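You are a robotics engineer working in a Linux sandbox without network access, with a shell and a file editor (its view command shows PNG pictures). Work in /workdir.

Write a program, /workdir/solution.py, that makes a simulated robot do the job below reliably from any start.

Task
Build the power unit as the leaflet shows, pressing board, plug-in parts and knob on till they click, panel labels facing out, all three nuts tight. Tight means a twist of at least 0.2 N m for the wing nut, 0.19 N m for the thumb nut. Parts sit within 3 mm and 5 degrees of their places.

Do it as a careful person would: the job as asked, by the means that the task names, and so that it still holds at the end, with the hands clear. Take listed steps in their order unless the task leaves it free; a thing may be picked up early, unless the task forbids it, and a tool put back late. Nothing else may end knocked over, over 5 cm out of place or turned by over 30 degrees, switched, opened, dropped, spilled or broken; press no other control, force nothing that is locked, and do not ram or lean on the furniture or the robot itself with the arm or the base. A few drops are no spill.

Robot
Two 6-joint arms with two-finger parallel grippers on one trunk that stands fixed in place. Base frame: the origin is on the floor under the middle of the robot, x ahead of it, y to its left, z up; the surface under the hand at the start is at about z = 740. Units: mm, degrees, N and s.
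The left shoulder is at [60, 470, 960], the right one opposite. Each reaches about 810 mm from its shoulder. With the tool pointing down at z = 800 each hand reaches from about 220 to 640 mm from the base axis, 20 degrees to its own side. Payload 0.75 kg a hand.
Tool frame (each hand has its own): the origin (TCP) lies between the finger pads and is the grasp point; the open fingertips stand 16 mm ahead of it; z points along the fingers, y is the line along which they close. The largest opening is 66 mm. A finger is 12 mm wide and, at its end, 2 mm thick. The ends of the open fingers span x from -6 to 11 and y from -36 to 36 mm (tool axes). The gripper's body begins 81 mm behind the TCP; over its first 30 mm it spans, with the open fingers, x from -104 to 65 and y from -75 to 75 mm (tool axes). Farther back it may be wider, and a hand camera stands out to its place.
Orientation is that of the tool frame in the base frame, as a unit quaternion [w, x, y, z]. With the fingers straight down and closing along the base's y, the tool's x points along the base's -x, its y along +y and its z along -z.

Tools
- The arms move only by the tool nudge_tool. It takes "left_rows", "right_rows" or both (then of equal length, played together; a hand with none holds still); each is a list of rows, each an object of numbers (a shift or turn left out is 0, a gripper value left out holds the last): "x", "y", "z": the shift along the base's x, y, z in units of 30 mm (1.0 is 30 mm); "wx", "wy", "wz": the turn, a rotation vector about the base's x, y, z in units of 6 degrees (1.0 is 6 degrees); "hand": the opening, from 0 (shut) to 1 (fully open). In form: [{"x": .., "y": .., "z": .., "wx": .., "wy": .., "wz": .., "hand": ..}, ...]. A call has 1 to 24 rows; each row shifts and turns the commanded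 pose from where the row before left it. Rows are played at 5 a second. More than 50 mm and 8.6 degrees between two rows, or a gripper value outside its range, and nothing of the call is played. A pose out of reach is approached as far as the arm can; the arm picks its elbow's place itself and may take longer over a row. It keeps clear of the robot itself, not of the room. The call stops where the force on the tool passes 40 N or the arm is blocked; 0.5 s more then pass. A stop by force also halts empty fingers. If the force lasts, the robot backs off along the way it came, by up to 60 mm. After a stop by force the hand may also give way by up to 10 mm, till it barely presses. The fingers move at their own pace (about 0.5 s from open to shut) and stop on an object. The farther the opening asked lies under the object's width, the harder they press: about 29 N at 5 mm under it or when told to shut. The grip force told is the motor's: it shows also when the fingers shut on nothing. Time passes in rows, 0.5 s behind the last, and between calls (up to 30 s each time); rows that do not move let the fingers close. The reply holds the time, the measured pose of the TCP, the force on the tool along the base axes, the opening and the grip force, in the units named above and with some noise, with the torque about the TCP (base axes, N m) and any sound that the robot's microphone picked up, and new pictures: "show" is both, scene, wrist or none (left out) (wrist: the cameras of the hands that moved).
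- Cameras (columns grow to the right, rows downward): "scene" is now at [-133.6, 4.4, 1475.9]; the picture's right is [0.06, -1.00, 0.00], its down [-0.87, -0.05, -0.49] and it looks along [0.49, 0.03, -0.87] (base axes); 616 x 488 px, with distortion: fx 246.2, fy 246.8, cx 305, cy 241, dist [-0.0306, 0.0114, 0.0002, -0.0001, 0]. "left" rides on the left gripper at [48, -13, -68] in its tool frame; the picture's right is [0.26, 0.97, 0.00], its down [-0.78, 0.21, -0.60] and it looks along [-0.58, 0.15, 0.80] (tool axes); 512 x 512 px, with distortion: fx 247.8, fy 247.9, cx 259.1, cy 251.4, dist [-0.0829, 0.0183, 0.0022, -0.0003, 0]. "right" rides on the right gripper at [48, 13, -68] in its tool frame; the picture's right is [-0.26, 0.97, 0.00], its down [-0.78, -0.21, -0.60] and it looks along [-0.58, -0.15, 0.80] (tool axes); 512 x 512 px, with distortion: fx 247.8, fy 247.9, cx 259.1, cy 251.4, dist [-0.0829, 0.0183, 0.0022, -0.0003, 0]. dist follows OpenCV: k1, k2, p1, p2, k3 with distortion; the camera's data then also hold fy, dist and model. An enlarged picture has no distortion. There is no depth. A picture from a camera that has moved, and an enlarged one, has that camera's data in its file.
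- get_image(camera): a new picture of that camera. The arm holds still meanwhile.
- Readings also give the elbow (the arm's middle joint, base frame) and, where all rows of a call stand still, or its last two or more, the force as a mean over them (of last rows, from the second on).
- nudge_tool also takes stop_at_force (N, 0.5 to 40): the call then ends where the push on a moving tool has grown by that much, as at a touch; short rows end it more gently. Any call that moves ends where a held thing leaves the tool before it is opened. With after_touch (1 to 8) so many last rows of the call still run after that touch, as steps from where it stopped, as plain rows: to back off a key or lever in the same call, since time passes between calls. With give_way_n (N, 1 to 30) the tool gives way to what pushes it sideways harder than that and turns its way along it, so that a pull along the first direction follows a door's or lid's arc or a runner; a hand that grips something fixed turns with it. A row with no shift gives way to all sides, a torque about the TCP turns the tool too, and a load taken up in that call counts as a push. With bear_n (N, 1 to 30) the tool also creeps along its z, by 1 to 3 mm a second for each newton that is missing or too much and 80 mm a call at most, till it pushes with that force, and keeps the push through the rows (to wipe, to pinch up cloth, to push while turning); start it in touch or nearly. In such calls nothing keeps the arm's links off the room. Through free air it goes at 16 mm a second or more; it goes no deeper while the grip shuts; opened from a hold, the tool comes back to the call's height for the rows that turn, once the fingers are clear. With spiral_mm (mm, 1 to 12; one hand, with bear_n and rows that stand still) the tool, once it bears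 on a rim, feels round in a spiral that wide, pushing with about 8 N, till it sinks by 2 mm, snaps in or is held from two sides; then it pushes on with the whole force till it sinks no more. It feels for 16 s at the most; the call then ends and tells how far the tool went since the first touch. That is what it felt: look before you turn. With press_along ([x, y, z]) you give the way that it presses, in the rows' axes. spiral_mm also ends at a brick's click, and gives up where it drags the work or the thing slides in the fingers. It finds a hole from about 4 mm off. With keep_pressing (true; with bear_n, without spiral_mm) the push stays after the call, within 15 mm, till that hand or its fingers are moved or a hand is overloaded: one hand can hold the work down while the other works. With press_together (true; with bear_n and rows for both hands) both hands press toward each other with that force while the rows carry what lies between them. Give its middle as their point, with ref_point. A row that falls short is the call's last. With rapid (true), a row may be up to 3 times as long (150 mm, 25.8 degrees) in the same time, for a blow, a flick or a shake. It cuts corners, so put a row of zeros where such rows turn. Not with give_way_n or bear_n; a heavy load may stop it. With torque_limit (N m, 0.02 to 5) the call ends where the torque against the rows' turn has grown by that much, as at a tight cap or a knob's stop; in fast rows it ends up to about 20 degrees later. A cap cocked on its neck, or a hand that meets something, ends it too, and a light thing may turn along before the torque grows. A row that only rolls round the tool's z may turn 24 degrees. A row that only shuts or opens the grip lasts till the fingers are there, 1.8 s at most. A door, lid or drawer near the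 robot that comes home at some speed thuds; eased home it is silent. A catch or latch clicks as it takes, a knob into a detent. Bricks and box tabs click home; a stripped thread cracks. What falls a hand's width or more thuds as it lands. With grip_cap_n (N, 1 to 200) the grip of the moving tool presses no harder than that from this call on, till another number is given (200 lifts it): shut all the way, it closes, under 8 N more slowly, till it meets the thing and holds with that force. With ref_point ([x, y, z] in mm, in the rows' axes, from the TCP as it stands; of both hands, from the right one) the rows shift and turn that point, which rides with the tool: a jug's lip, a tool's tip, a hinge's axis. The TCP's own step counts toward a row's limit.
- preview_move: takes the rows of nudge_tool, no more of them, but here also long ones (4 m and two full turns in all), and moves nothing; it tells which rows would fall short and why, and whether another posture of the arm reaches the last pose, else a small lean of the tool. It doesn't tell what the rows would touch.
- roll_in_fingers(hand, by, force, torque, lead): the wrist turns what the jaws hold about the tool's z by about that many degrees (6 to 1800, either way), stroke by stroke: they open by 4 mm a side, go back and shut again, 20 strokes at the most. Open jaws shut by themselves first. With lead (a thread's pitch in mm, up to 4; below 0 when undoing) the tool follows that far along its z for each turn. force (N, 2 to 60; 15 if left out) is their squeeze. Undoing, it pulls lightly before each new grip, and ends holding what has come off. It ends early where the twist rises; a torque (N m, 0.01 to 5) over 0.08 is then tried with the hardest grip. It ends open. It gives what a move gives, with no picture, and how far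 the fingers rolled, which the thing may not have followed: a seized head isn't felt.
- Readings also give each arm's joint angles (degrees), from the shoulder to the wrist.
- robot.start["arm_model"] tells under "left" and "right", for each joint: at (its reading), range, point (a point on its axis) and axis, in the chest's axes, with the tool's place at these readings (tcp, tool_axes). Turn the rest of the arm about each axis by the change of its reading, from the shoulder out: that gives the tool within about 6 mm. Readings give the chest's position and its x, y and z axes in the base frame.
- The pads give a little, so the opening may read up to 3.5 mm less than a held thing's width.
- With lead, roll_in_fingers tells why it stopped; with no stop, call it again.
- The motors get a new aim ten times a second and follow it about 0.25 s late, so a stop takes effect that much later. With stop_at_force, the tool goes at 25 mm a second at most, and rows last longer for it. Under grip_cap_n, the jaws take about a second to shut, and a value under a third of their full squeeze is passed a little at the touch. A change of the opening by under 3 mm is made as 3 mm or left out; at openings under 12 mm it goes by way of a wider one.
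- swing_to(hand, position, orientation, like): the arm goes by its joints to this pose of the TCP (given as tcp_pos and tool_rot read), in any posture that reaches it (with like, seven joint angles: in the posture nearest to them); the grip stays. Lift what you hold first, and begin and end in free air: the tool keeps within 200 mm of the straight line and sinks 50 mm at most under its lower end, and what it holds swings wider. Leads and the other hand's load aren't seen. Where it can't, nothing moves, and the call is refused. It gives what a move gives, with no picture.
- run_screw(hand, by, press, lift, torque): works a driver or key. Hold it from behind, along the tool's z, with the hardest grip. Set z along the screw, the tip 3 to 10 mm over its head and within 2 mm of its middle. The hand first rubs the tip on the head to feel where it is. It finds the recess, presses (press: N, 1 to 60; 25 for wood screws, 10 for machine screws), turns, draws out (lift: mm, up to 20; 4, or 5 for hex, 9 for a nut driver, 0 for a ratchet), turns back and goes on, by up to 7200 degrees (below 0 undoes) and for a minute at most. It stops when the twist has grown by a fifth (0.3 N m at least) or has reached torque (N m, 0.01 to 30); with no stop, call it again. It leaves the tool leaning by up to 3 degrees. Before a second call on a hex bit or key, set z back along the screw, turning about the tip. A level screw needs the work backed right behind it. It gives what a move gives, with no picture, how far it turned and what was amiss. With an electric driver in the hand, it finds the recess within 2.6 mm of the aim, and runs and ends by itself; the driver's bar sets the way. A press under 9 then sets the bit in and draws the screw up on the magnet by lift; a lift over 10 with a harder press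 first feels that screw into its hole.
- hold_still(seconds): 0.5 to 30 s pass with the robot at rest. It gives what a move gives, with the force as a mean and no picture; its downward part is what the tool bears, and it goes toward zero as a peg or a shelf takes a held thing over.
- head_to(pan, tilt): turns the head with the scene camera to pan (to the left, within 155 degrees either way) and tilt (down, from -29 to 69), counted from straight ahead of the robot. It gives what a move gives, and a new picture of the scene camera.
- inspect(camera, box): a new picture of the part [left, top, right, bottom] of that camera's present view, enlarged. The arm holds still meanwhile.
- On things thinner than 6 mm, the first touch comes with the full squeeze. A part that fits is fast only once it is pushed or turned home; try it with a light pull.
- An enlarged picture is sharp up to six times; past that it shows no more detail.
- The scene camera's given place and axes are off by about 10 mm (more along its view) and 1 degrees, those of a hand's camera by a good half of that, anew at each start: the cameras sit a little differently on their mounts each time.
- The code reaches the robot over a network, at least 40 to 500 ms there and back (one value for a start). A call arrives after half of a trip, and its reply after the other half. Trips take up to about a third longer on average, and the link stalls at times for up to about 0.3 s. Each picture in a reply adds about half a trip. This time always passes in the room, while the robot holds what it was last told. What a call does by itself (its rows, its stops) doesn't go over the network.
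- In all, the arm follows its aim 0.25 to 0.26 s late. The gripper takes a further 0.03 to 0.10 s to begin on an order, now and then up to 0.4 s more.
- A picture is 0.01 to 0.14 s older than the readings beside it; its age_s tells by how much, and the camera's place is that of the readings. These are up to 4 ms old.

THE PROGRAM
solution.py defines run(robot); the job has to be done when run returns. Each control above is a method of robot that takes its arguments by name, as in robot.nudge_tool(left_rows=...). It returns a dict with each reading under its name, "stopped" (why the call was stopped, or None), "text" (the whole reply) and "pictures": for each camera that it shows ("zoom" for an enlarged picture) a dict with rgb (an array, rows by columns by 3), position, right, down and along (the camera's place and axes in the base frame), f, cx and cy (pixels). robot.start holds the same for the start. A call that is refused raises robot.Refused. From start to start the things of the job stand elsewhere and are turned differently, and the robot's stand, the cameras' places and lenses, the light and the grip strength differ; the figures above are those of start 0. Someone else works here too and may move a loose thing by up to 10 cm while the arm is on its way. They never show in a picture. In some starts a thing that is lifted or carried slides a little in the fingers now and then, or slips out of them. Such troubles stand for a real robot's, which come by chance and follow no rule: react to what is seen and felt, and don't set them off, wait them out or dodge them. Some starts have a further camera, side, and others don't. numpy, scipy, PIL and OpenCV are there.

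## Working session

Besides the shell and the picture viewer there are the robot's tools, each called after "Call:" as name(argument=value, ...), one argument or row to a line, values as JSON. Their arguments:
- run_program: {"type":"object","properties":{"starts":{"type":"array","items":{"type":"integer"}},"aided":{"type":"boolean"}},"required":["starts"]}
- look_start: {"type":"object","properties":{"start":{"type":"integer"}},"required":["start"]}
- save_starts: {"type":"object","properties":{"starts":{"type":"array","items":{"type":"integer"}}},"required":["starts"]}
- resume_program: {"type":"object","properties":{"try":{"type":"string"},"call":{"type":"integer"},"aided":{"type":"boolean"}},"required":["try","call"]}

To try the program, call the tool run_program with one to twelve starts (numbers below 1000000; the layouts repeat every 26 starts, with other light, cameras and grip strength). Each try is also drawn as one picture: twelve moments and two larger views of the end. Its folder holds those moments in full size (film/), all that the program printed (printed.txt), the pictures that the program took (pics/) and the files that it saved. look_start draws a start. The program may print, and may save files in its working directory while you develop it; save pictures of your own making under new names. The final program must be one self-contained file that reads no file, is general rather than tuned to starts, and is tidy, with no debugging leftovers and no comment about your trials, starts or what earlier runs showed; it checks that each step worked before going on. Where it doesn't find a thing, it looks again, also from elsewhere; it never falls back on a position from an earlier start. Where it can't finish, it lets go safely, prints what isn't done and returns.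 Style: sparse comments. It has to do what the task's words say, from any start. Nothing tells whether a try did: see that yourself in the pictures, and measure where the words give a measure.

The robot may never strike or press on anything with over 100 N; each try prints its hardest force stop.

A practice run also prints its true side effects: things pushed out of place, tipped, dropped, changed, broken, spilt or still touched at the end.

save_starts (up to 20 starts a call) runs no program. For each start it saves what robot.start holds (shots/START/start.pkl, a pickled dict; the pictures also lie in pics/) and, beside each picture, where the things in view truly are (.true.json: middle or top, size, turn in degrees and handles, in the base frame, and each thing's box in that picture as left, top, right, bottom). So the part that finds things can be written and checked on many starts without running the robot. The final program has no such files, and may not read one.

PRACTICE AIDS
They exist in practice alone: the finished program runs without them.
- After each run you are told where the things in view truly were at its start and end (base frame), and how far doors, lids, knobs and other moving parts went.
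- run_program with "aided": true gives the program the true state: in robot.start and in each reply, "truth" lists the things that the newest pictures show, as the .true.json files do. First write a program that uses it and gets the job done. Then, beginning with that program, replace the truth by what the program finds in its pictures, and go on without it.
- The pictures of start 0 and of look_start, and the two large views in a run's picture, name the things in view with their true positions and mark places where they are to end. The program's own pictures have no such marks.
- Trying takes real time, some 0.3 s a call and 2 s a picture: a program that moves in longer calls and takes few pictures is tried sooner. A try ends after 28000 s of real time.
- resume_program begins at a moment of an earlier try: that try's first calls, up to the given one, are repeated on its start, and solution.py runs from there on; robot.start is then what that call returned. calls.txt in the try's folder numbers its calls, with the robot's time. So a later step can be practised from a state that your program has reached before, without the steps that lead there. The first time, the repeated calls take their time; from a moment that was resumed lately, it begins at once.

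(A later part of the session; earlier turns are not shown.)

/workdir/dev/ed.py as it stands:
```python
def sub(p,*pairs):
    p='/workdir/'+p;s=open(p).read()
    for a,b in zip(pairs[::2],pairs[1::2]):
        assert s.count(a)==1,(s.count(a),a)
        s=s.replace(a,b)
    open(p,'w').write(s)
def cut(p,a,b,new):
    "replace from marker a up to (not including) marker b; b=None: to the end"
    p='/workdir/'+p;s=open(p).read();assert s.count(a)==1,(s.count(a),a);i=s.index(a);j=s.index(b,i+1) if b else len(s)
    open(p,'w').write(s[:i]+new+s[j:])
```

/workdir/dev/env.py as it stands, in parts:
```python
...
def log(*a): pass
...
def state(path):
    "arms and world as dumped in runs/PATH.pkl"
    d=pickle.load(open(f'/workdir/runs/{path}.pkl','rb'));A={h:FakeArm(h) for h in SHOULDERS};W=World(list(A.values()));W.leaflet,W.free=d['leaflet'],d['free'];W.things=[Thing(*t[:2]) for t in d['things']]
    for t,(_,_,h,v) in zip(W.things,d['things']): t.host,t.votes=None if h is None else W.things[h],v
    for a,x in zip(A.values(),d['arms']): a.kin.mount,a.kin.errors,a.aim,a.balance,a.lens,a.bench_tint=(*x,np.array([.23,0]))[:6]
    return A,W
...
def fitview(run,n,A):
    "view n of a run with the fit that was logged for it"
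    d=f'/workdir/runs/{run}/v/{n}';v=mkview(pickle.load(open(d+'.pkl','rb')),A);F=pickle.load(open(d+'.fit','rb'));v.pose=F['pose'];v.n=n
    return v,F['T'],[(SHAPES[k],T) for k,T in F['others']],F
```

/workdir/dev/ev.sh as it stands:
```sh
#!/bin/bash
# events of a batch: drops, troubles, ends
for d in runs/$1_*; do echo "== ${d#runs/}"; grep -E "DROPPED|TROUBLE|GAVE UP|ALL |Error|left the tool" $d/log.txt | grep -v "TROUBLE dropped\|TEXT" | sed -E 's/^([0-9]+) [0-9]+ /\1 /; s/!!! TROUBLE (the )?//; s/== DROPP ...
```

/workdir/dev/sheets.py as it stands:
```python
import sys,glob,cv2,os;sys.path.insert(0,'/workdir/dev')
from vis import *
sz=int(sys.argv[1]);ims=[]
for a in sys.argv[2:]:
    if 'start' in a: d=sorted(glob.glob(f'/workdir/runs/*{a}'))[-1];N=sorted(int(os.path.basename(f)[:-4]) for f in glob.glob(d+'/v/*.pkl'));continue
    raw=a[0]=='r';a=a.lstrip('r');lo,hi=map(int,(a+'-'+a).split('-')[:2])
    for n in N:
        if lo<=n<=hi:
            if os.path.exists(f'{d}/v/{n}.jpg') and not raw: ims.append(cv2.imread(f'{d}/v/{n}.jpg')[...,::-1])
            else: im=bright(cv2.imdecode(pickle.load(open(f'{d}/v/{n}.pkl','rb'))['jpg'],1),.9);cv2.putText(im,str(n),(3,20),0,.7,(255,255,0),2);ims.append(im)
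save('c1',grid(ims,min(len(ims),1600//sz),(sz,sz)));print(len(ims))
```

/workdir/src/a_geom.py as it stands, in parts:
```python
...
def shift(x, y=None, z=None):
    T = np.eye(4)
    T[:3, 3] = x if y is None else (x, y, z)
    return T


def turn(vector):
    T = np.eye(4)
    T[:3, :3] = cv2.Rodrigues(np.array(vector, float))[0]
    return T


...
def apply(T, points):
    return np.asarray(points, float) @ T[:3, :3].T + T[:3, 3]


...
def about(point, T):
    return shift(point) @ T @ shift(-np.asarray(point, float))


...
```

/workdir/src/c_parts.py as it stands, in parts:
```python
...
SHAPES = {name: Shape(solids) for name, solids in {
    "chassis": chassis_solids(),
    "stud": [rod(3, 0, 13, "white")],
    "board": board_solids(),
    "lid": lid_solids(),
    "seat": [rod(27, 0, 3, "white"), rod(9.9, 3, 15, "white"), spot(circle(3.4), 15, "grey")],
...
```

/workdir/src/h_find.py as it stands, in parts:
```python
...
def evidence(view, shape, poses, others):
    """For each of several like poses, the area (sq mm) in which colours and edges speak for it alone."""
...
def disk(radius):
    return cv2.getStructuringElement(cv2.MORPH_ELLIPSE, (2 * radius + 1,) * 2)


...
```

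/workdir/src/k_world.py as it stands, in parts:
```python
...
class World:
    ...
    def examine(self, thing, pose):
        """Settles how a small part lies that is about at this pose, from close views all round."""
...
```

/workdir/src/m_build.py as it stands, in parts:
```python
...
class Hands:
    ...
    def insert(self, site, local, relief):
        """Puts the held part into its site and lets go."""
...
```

```bash
cd /workdir
awk '$1>=286 && $1<=306' runs/046_start200/log.txt | cut -c1-230; echo; awk '$1>=414 && $1<=445' runs/046_start204/log.txt | cut -c1-150; echo;  awk '$1>=345 && $1<=364' runs/046_start211/log.txt | cut -c1-150; echo; grep -B3 "does not sit" runs/046_start207/log.txt | cut -c1-120;  python3 dev/sheets.py 320 046_start200 299 046_start204 424 426 428 430 046_start211 355 357 046_start207 309 310 046_start203 78
```

```text
286 493 == DROPPED lid [355.2 559.3 826.8] 0.00
286 493 !!! TROUBLE dropped
294 507 search lid [(0.64, 344, 539, 753), (0.72, 341, 558, 752), (0.75, 340, 568, 753), (0.84, 337, 588, 752), (0.96, 336, 598, 753), (0.84, 335, 608, 752), (0.75, 332, 628, 752), (0.72, 331, 638, 752), (0.66, 328, 658, 753)]
296 514 unit 0.79 406 [-0.3 0.7 0.3 -0.0 0.1 0.1]
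296 514 == pick lid 0.23 left 13 0.84
299 521 sight lid 0.69 0.82 608 [-1.5 0.3 -0.2 0.1 -0.1 -0.1]
303 525 at [-0.1 -0.6 0.8 -0.1 0.3 -0.9]
304 526 grip 0.00 19.60
305 527 !!! TROUBLE a poor grip on the lid

414 666 == DROPPED knob [293.8 -9.6 782.2] 0.00
414 666 !!! TROUBLE dropped
423 682 search knob [(0.9, 272, -6, 749)]
433 705 examine knob 0.70 [272.3 -5.9 749.3] [0.2 -0.0 10.0]
433 705 == pick knob 0.01 left 24 1.20
435 709 sight knob 0.81 0.84 400 [0.7 -0.3 -0.6 0.1 -0.0 1.5]
439 713 at [-0.1 -0.3 0.6 -0.3 0.1 0.2]
440 715 grip 22.70 33.00
442 716 held 0.77 487 [0.2 0.1 0.0 -0.1 -0.6 -0.0] 22.70
442 716 put 0.02 True [407.0 80.8 810.9]
444 719 held 0.67 496 [0.0 0.0 0.0 -0.0 -0.0 -0.0] 22.70
445 719 unit 0.90 418 [0.4 -0.1 1.0 0.0 -0.3 0.1]

345 727 == DROPPED wing nut [304.9 -10.7 780.5] 0.00
345 727 !!! TROUBLE dropped
353 745 search wing nut [(0.57, 342, -77, 747), (0.49, 340, -76, 753), (0.3, 299, -157, 753), (0.34, 366, 45, 761), (0.19, 350, 42, 759), (0.14, 345, 
363 774 examine wing nut 0.60 [344.4 -74.4 746.3] [0.0 6.9 -7.2]
363 774 freeing 52 0 inf
363 774 !!! TROUBLE the wing nut or its place is out of reach
364 798 freeing 52 0 inf
364 798 !!! TROUBLE the wing nut or its place is out of reach

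309 485 unit 0.85 545 [0.6 -1.1 0.2 -0.1 0.1 0.1]
310 485 sight rear panel 0.97 0.85 417 [-0.4 -3.0 3.7 0.2 -0.7 0.4]
310 485 check [1.5 -2.7 -3.3 -0.1 -0.8 0.7] 
310 485 !!! TROUBLE the rear panel does not sit right
--
354 543 unit 0.86 531 [-0.1 -1.1 0.4 -0.0 0.0 0.0]
355 543 sight rear panel 0.97 0.89 420 [-1.0 -2.9 2.7 0.1 -0.3 -0.1]
355 543 check [0.9 -2.5 -2.5 -0.2 -0.7 0.5] 
355 543 !!! TROUBLE the rear panel does not sit right
--
485 732 unit 0.85 532 [0.3 -1.3 1.3 -0.1 0.1 0.1]
486 732 sight rear panel 0.96 0.85 418 [-1.2 -3.9 3.7 0.4 0.1 1.0]
486 732 check [1.4 -3.3 -3.4 -0.1 -0.9 0.7] 
486 732 !!! TROUBLE the rear panel does not sit right
487 734 == GAVE UP the rear panel does not sit right
6
```

View /workdir/pics/c1.png

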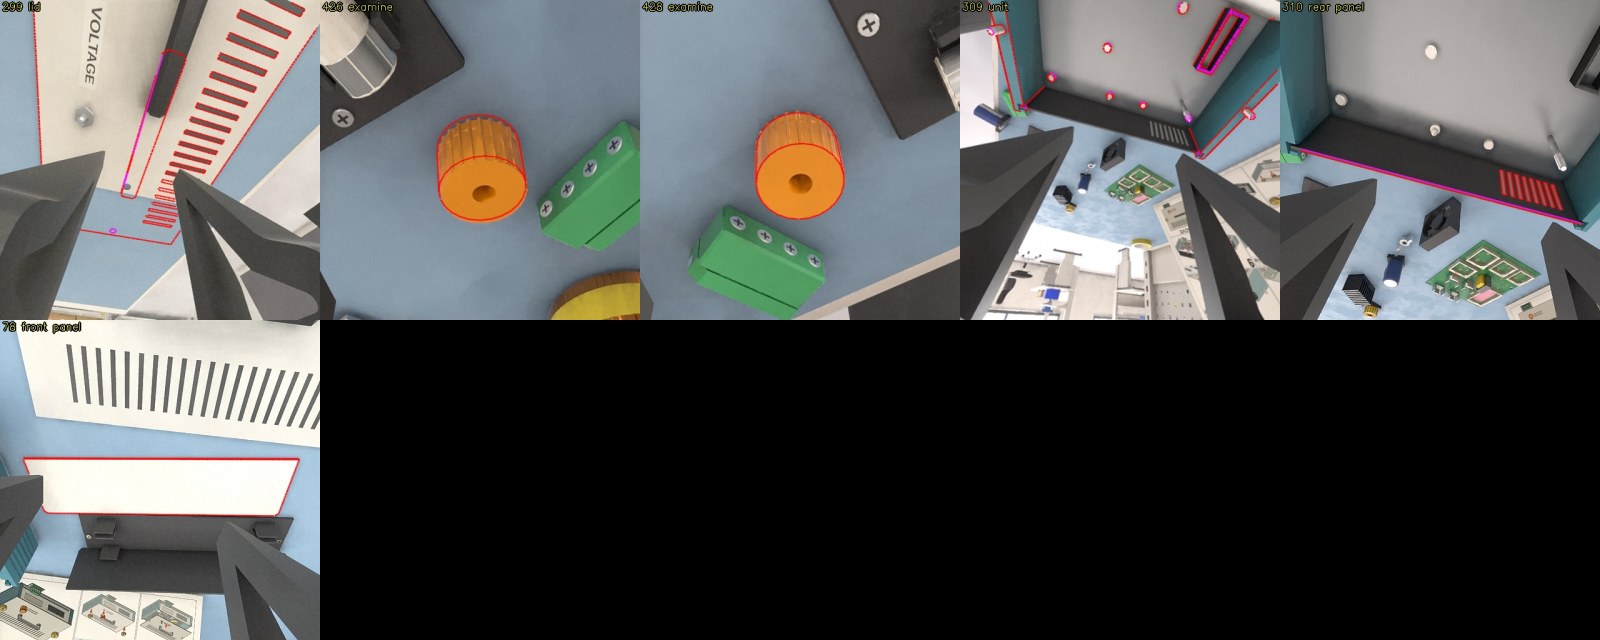

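```bash
cd /workdir && grep -h "examine" runs/046_*/log.txt | cut -d' ' -f1,3- | cut -c1-75; awk '$1>=739 && $1<=765' runs/046_start205/log.txt | cut -c1-200 | head -8; grep -A12 "^def wing_nut_solids" src/c_parts.py; grep -A12 "^def rests" src/*.py | cut -d- -f2-; grep -A32 "^def evidence" src/h_find.py; grep -A14 "^def agreement" src/h_find.py; python3 dev/sheets.py 320 046_start211 354-363 046_start205 748-757 046_start209 946-957
```

```text
379 examine knob 0.83 [468.1 -397.8 748.4] [0.0 0.0 10.0]
410 examine knob 0.80 [427.3 -258.7 748.6] [0.0 0.0 10.0]
493 examine thumb nut 0.78 [296.3 259.6 746.4] [0.1 -0.0 -10.0]
184 examine transformer 0.67 [352.1 101.0 754.6] [0.0 -0.0 10.0]
570 examine knob 0.79 [493.1 -283.5 749.0] [0.0 0.0 10.0]
641 examine thumb nut 0.80 [354.8 -220.6 747.1] [0.1 0.0 10.0]
238 examine choke 0.59 [486.5 -4.9 751.2] [0.1 0.1 10.0]
433 examine knob 0.70 [272.3 -5.9 749.3] [0.2 -0.0 10.0]
276 examine seat 0.21 [559.3 -163.5 747.1] [3.1 -9.5 -0.3]
285 examine seat 0.22 [490.2 -160.3 746.2] [-2.8 -7.9 -5.4]
295 examine seat 0.27 [191.7 -232.9 757.7] [-9.5 2.3 -2.3]
374 examine seat 0.26 [555.2 -165.8 756.7] [8.5 4.7 -2.4]
382 examine seat 0.50 [723.5 -193.3 823.5] [-2.3 9.7 -0.6]
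390 examine seat 0.37 [694.4 -170.7 751.4] [2.4 -6.3 7.4]
668 examine knob 0.82 [564.0 -235.3 749.0] [0.0 0.1 10.0]
758 examine thumb nut 0.67 [387.6 -155.5 747.2] [-0.1 -0.0 10.0]
86 examine transformer 0.67 [314.8 207.7 754.2] [-0.0 0.0 10.0]
495 examine knob 0.80 [294.8 -27.5 748.9] [0.0 0.0 10.0]
547 examine thumb nut 0.78 [346.0 -323.1 747.3] [0.1 -0.0 10.0]
578 examine thumb nut 0.81 [345.5 -307.7 747.3] [0.0 -0.0 10.0]
145 examine seat 0.86 [345.0 297.6 756.1] [2.4 6.7 -7.0]
432 examine knob 0.58 [535.5 -170.0 748.1] [0.0 0.0 10.0]
583 examine thumb nut 0.62 [458.1 311.9 817.3] [-0.1 -0.0 10.0]
86 examine seat 0.83 [342.1 216.3 747.4] [0.0 -0.0 10.0]
237 examine transformer 0.67 [568.8 260.1 754.7] [-0.0 0.0 10.0]
297 examine disc 0.79 [341.7 61.0 756.4] [-0.1 -0.0 10.0]
358 examine wing nut 0.60 [333.6 85.0 746.6] [0.0 0.0 10.0]
696 examine heat sink 0.71 [295.3 -238.0 754.3] [-0.0 10.0 -0.1]
801 examine fuse 0.72 [358.4 9.4 751.8] [-2.2 0.1 9.8]
892 examine fuse 0.74 [276.0 -124.3 755.5] [0.0 -0.1 10.0]
956 examine fan 0.69 [364.0 -147.9 747.9] [-10.0 0.0 -0.1]
84 examine seat 0.81 [367.9 307.1 746.6] [-0.0 -0.0 10.0]
235 examine transformer 0.69 [420.2 250.1 753.8] [0.0 -0.0 10.0]
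294 examine disc 0.81 [442.0 191.7 748.5] [1.0 1.8 9.8]
355 examine wing nut 0.63 [322.2 -147.1 747.7] [-0.0 -0.0 10.0]
713 examine heat sink 0.73 [379.9 -139.6 756.1] [-0.0 -0.1 10.0]
806 examine fuse 0.69 [432.6 61.8 747.2] [-0.0 0.0 10.0]
1027 examine fuse 0.71 [387.0 41.1 747.3] [-0.0 0.0 10.0]
1162 examine fan 0.86 [674.1 -179.0 764.6] [0.0 -0.0 10.0]
86 examine seat 0.88 [309.5 199.5 747.2] [-0.0 0.0 10.0]
106 examine seat 0.81 [260.4 254.1 747.1] [-0.0 0.0 10.0]
241 examine transformer 0.60 [262.8 107.3 754.5] [-0.0 0.1 10.0]
301 examine disc 0.75 [336.6 47.6 750.7] [-2.0 -2.5 9.5]
363 examine wing nut 0.60 [344.4 -74.4 746.3] [0.0 6.9 -7.2]
739 1347 == DROPPED thumb nut [376.5 -93.6 815.3] 0.00
739 1347 !!! TROUBLE dropped
747 1363 search thumb nut [(0.85, 388, -156, 748)]
758 1392 examine thumb nut 0.67 [387.6 -155.5 747.2] [-0.1 -0.0 10.0]
758 1392 == pick thumb nut 1.07 right 25.50 1.03
760 1398 sight thumb nut 0.78 0.80 498 [0.1 -0.0 -0.3 -0.0 0.2 -0.5]
764 1404 at [-0.3 -0.6 -1.1 0.1 0.2 -0.6]
765 1405 grip 23.30 32.70
def wing_nut_solids():
    wing = prism([(6.3, 1), (17, 5.1), (17, 14), (10.1, 14), (6.3, 9)], -1.9, 1.9, "metal")
    return [rod(7.1, 0, 9, "metal"), spot(circle(3.35), 9, "grey"),
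            wing.at(rx(90 * DEG)), wing.at(rz(np.pi) @ rx(90 * DEG))]


def fuse_solids():
    cap = [rod(7.07, 15.5, 25.1, "metal", "bs"), rod(7.07, 25.1, 25.6, "metal", "ts", r_top=6.6)]
    along_z = [rod(7, -15.5, 15.5, "white", "s"), *cap, *[s.at(rx(np.pi)) for s in cap]]
    return [s.at(shift(0, 0, 7.1) @ ry(90 * DEG)) for s in along_z]


def panel_solids(colour, prints):
src/h_find.py:def rests(shape, sides):
    """The poses in which the shape lies on z = 0 with one of these sides (x, y, z; X, Y, Z opposite) up."""
    poses, faces = [], ConvexHull(shape.corners).equations
    for side in sides:
        up = np.eye(3)["xyz".index(side.lower())] * (1 if side.islower() else -1)
        face = faces[np.argmax((faces[:, :3] @ up) / (faces[:, :3] @ shape.middle + faces[:, 3]))]
        T = np.eye(4)
        if side != "z":
            T[:3, :3] = Rotation.align_vectors(UP, -face[:3])[0].as_matrix()
            T[:3, 3] = -np.r_[apply(T, shape.middle)[:2], apply(T, shape.corners)[:, 2].min()]
        poses.append(T)
    return poses

def evidence(view, shape, poses, others):
    """For each of several like poses, the area (sq mm) in which colours and edges speak for it alone."""
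    pixels = pixels_on(view, shape, poses[0], 9000, 4)
    scale, codes = view.scale(apply(poses[0], shape.middle)), colour_codes(view)[pixels[:, 1], pixels[:, 0]]
    colours = np.array([cast([(shape, T), *others], view.pose[:3, 3], view.rays(pixels))[1] for T in poses])
    telling = (colours != colours[0]).any(0)
    area = LIKENESS[codes[telling], colours[:, telling]].sum(1) * np.ptp(pixels, axis=0).prod() / len(pixels) / scale ** 2
    lines = [Outline(view, shape, T, [*others, *view.hand], 5000) for T in poses]
    places = [line.place(T)[0] for line, T in zip(lines, poses)]
    edges = np.zeros(len(poses))
    for k, (line, T) in enumerate(zip(lines, poses)):
        own = np.max([KDTree(other).query(places[k])[0] for other in places], 0) > max(0.6 * scale, 2.5)
        error, strength, _ = line.match(T, 4, 1, 3)
        edges[k] = (line.weight * own) @ (strength / (1 + (error / 2.5) ** 4) - 0.4) * 2.5 / scale
    log("evidence", area, edges)  #D
    return area + edges


def rests(shape, sides):
    """The poses in which the shape lies on z = 0 with one of these sides (x, y, z; X, Y, Z opposite) up."""
    poses, faces = [], ConvexHull(shape.corners).equations
    for side in sides:
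        up = np.eye(3)["xyz".index(side.lower())] * (1 if side.islower() else -1)
        face = faces[np.argmax((faces[:, :3] @ up) / (faces[:, :3] @ shape.middle + faces[:, 3]))]
        T = np.eye(4)
        if side != "z":
            T[:3, :3] = Rotation.align_vectors(UP, -face[:3])[0].as_matrix()
            T[:3, 3] = -np.r_[apply(T, shape.middle)[:2], apply(T, shape.corners)[:, 2].min()]
        poses.append(T)
    return poses


def disk(radius):
def agreement(views, shape, T, others=()):
    """The share of the shape's pixels that have its colours."""
    good, total = 0.0, 10.0
    for view in views:
        pixels = pixels_on(view, shape, T, 500)
        _, colour, _, who = cast([(shape, T), *others], view.pose[:3, 3], view.rays(pixels))
        codes = colour_codes(view)[pixels[:, 1], pixels[:, 0]]
        shown = (who == 0) & (codes != HIDDEN)
        good, total = good + LIKENESS[codes[shown], colour[shown]].sum(), total + shown.sum()
    return good / total


def evidence(view, shape, poses, others):
    """For each of several like poses, the area (sq mm) in which colours and edges speak for it alone."""
    pixels = pixels_on(view, shape, poses[0], 9000, 4)
12
```

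View /workdir/pics/c1.png

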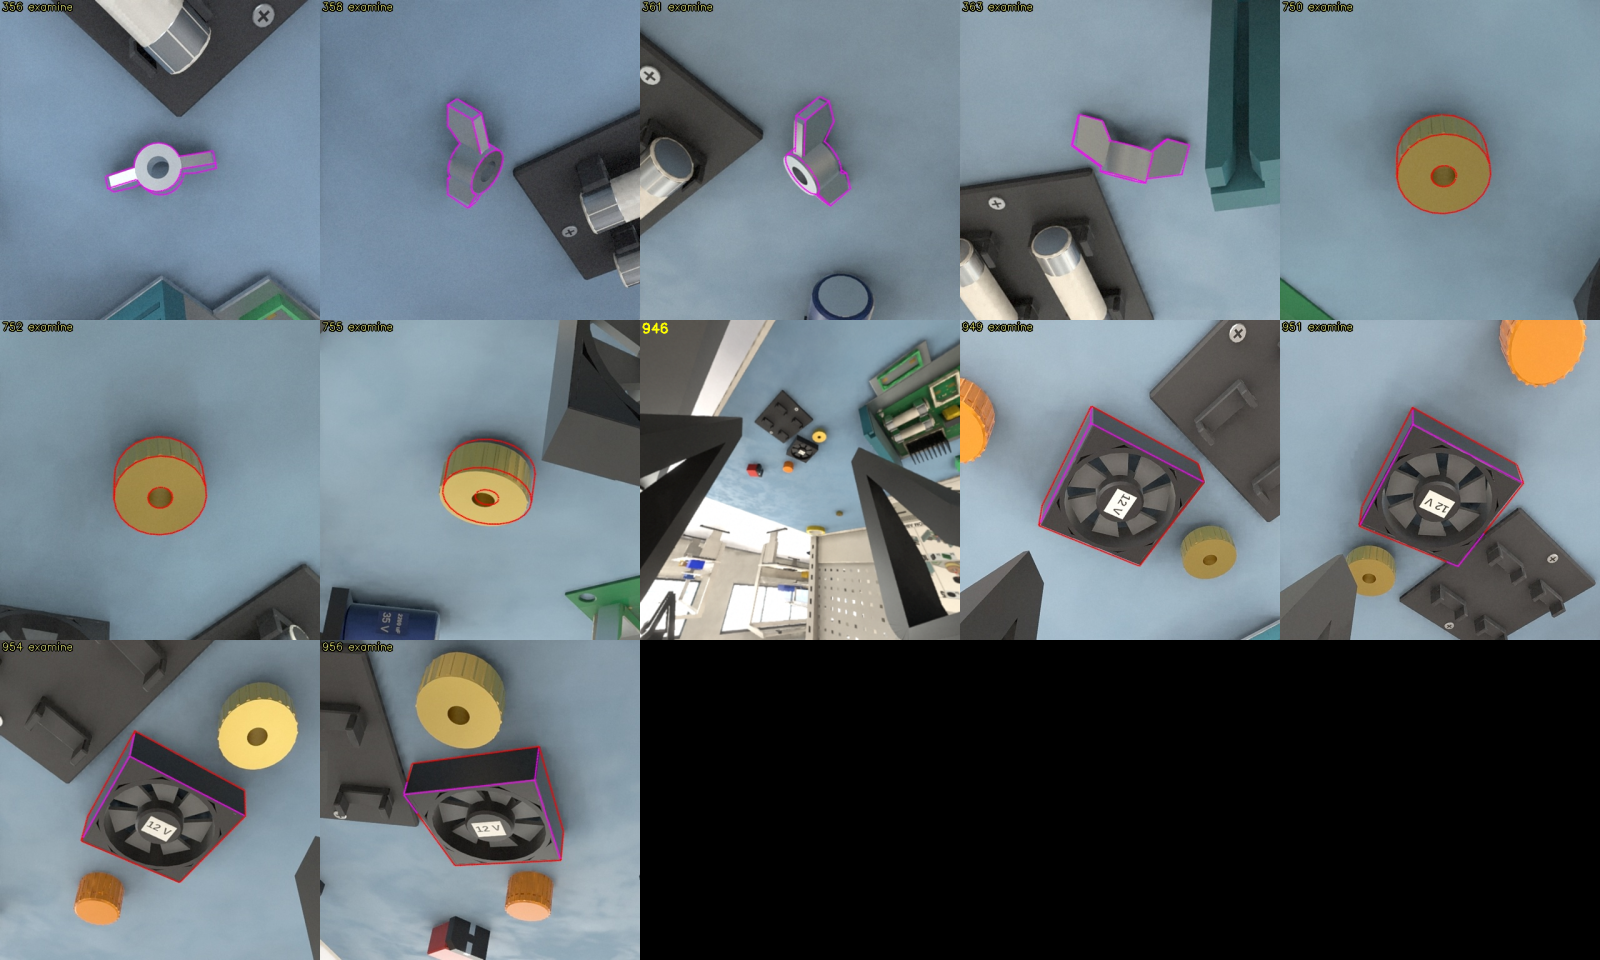

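```bash
cd /workdir && grep -c "poor grip" runs/04[0-5]*/log.txt | grep -v ":0"; grep -n '"seat"\|"disc"\|"lid"\|"transformer"' src/c_parts.py; grep -A9 "^def lid_solids" src/c_parts.py; python3 - <<'EOF'
import sys;sys.path.insert(0,'dev')
from ed import *
cut('src/h_find.py','def rests(shape, sides):','def disk(radius)','''def grounded(shape, T):
    """The pose in which the shape, turned so, touches z = 0 with its middle over the origin."""
    return shift(-np.r_[apply(T, shape.middle)[:2], apply(T, shape.corners)[:, 2].min()]) @ T


def rests(shape, sides):
    """The poses in which the shape lies on z = 0 with one of these sides (x, y, z; X, Y, Z opposite) up."""
    poses, faces = [], ConvexHull(shape.corners).equations
    for side in sides:
        up = np.eye(3)["xyz".index(side.lower())] * (1 if side.islower() else -1)
        face = faces[np.argmax((faces[:, :3] @ up) / (faces[:, :3] @ shape.middle + faces[:, 3]))]
        poses.append(np.eye(4) if side == "z" else grounded(shape, turn(Rotation.align_vectors(UP, -face[:3])[0].as_rotvec())))
    return poses


''')
EOF
cat > dev/ex.py <<'EOF'
# replay of examine() for knob and fan with flips
exec(open('/workdir/dev/env.py').read())
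for d in sorted(glob.glob('runs/04[2-9]*')):
    run=d[5:]
    for l in open(d+'/log.txt'):
        w=l.split()
        if len(w)>3 and w[2]=='####': st=w[0]
        if len(w)>3 and w[2]=='examine' and w[3] in sys.argv[1:]:
            A,W=state(f'{run}/state{st}');n=int(w[0]);V=[fitview(run,k,A) for k in range(n-12,n+1) if os.path.exists(f'{d}/v/{k}.fit')];V=[x for x in V if x[3]['text']=='examine'][-4:]
            sh=SHAPES[w[3]];T=V[0][1];flips=[about(sh.middle,rx(a*DEG))@t for t in KINDS[w[3]].twins for a in range(0,360,90 if w[3]=='fan' else 180)]
            print(run,n,w[3:5],T[2,:3].round(1),sum(evidence(v,sh,[T@f for f in flips],o) for v,_,o,_ in V).round(0))
EOF
python3 dev/ex.py knob fan
```

```text
runs/042_start121/log.txt:1
runs/042_start123/log.txt:4
runs/042_start9/log.txt:1
runs/043_start35/log.txt:2
runs/043_start38/log.txt:1
runs/043_start43/log.txt:1
runs/044_start69/log.txt:1
115:    "lid": lid_solids(),
116:    "seat": [rod(27, 0, 3, "white"), rod(9.9, 3, 15, "white"), spot(circle(3.4), 15, "grey")],
117:    "transformer": [rod(23, 0, 3, "copper", "", r_top=26.3), rod(26.3, 3, 7.7, "copper", "s"), rod(27.3, 7.7, 21.2, "yellow"),
119:    "disc": [rod(23, 0, 9, "black"), spot(circle(3.4), 9, "ink")],
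def lid_solids():
    return [prism(rect(268, 164), 0, 2, "white"),
            *[spot(rect(3.3, 36, x, 50), 2.1, "ink") for x in range(-100, 101, 10)],
            *[spot(circle(3.7, x), 2, "metal") for x in (-126, 126)],
            prism(blunted(104, 13, 2), 20, 24, "black"), prism(rect(100, 9), 24, 26, "black", ""),
            *[prism(rect(11, 11, x), 2, 20, "black", "") for x in (-45, 45)],
            rod(7.3, 2, 3.5, "grey", "", 70, -48), rod(3, 3.5, 16.5, "metal", "", 70, -48)]


def capacitor_solids():
042_start119 1151 ['fan', '0.70'] [ 0. -0.  1.] [194. 142. 195. 143.  93.  81.  93.  81.]
042_start119 1239 ['knob', '0.75'] [ 0. -0.  1.] [132.  73.]
042_start121 1201 ['fan', '0.80'] [-1. -0.  0.] [610. 610. 610. 610. 146. 145. 146. 145.]
042_start121 1289 ['knob', '0.86'] [0. 0. 1.] [137.  76.]
042_start122 1022 ['fan', '0.75'] [-1. -0. -0.] [200. 200. 200. 200. 380. 243. 381. 242.]
042_start122 1131 ['knob', '0.82'] [-0.  0.  1.] [125.  54.]
042_start123 1097 ['fan', '0.80'] [-1. -0.  0.] [277. 277. 277. 277. 510. 317. 510. 316.]
042_start123 1180 ['knob', '0.81'] [ 0. -0.  1.] [126.  73.]
044_start68 1451 ['knob', '0.78'] [ 0. -0.  1.] [124.  68.]
046_start201 379 ['knob', '0.83'] [0. 0. 1.] [134.  77.]
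046_start201 410 ['knob', '0.80'] [0. 0. 1.] [134.  54.]
046_start202 570 ['knob', '0.79'] [0. 0. 1.] [133.  73.]
046_start204 433 ['knob', '0.70'] [ 0. -0.  1.] [86. 91.]
046_start205 668 ['knob', '0.82'] [0. 0. 1.] [131.  66.]
046_start206 495 ['knob', '0.80'] [0. 0. 1.] [129.  24.]
046_start208 432 ['knob', '0.58'] [0. 0. 1.] [65. 26.]
046_start209 956 ['fan', '0.69'] [-1.  0. -0.] [237. 237. 237. 237. 449. 284. 449. 283.]
046_start210 1162 ['fan', '0.86'] [ 0. -0.  1.] [330. 330. 330. 330.  56.  65.  56.  64.]
```

```bash
cd /workdir && sed -i 's/evidence(v,sh,\[T@f for f in flips\],o)/evidence(v,sh,fit(v,sh,T,spread(2,2,2,2),o).pose@flips,o)/' dev/ex.py && python3 dev/ex.py knob fan | cut -c1-100; grep -B3 -A6 "poor grip" runs/043_start35/log.txt runs/043_start38/log.txt runs/043_start43/log.txt runs/044_start69/log.txt -h | grep "grip\|sight" | cut -c1-90
```

```text
042_start119 1151 ['fan', '0.70'] [ 0. -0.  1.] [199. 139. 199. 139.  86.  75.  86.  76.]
042_start119 1239 ['knob', '0.75'] [ 0. -0.  1.] [131.  74.]
042_start121 1201 ['fan', '0.80'] [-1. -0.  0.] [607. 607. 607. 607. 142. 145. 142. 145.]
042_start121 1289 ['knob', '0.86'] [0. 0. 1.] [136.  76.]
042_start122 1022 ['fan', '0.75'] [-1. -0. -0.] [195. 195. 195. 195. 408. 240. 409. 240.]
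042_start122 1131 ['knob', '0.82'] [-0.  0.  1.] [125.  54.]
042_start123 1097 ['fan', '0.80'] [-1. -0.  0.] [274. 274. 274. 274. 508. 313. 511. 315.]
042_start123 1180 ['knob', '0.81'] [ 0. -0.  1.] [125.  73.]
044_start68 1451 ['knob', '0.78'] [ 0. -0.  1.] [124.  68.]
046_start201 379 ['knob', '0.83'] [0. 0. 1.] [133.  76.]
046_start201 410 ['knob', '0.80'] [0. 0. 1.] [133.  54.]
046_start202 570 ['knob', '0.79'] [0. 0. 1.] [133.  73.]
046_start204 433 ['knob', '0.70'] [ 0. -0.  1.] [ 82. 106.]
046_start205 668 ['knob', '0.82'] [0. 0. 1.] [131.  66.]
046_start206 495 ['knob', '0.80'] [0. 0. 1.] [129.  26.]
046_start208 432 ['knob', '0.58'] [0. 0. 1.] [65. 26.]
046_start209 956 ['fan', '0.69'] [-1.  0. -0.] [229. 229. 229. 229. 449. 288. 448. 287.]
046_start210 1162 ['fan', '0.86'] [ 0. -0.  1.] [331. 331. 331. 331.  56.  64.  57.  64.]
676 951 sight capacitor 0.69 0.84 477 [-0.1 0.5 -0.2 0.1 -0.0 -0.1]
681 957 grip 18.60 29.90
682 958 !!! TROUBLE a poor grip on the capacitor
686 963 sight capacitor 0.68 0.83 481 [-0.1 1.2 -0.0 0.0 -0.1 0.8]
691 969 grip 22.10 30.00
894 1242 sight fuse 0.96 0.93 407 [-0.0 -1.1 -1.5 0.1 0.0 0.2]
899 1249 grip 0.00 23.40
900 1250 !!! TROUBLE a poor grip on the fuse
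904 1254 sight fuse 0.96 0.93 355 [1.5 1.0 0.0 -0.0 0.0 -0.1]
909 1260 grip 12.00 29.90
789 1001 sight heat sink 0.75 0.85 341 [-2.0 8.0 -4.3 -1.5 -0.8 -0.1]
794 1006 grip 0.00 26.10
795 1008 !!! TROUBLE a poor grip on the heat sink
799 1011 sight heat sink 0.30 0.10 505 [15.2 20.0 15.3 46.3 -77.1 1.5]
672 881 sight capacitor 0.52 0.70 459 [1.8 0.1 0.2 -0.1 0.1 -0.7]
677 888 grip 47.60 33.40
678 890 !!! TROUBLE a poor grip on the capacitor
682 894 sight capacitor 0.54 0.66 468 [-1.1 0.3 0.4 0.3 0.1 0.6]
686 900 grip 42.30 32.70
698 1007 sight capacitor 0.57 0.74 464 [2.9 -0.4 -0.3 -0.9 -0.2 -3.1]
703 1014 grip 48.10 31.70
704 1016 !!! TROUBLE a poor grip on the capacitor
708 1021 sight capacitor 0.52 0.71 470 [-1.3 1.0 0.5 0.3 0.2 1.7]
714 1029 grip 41.90 31.90
```

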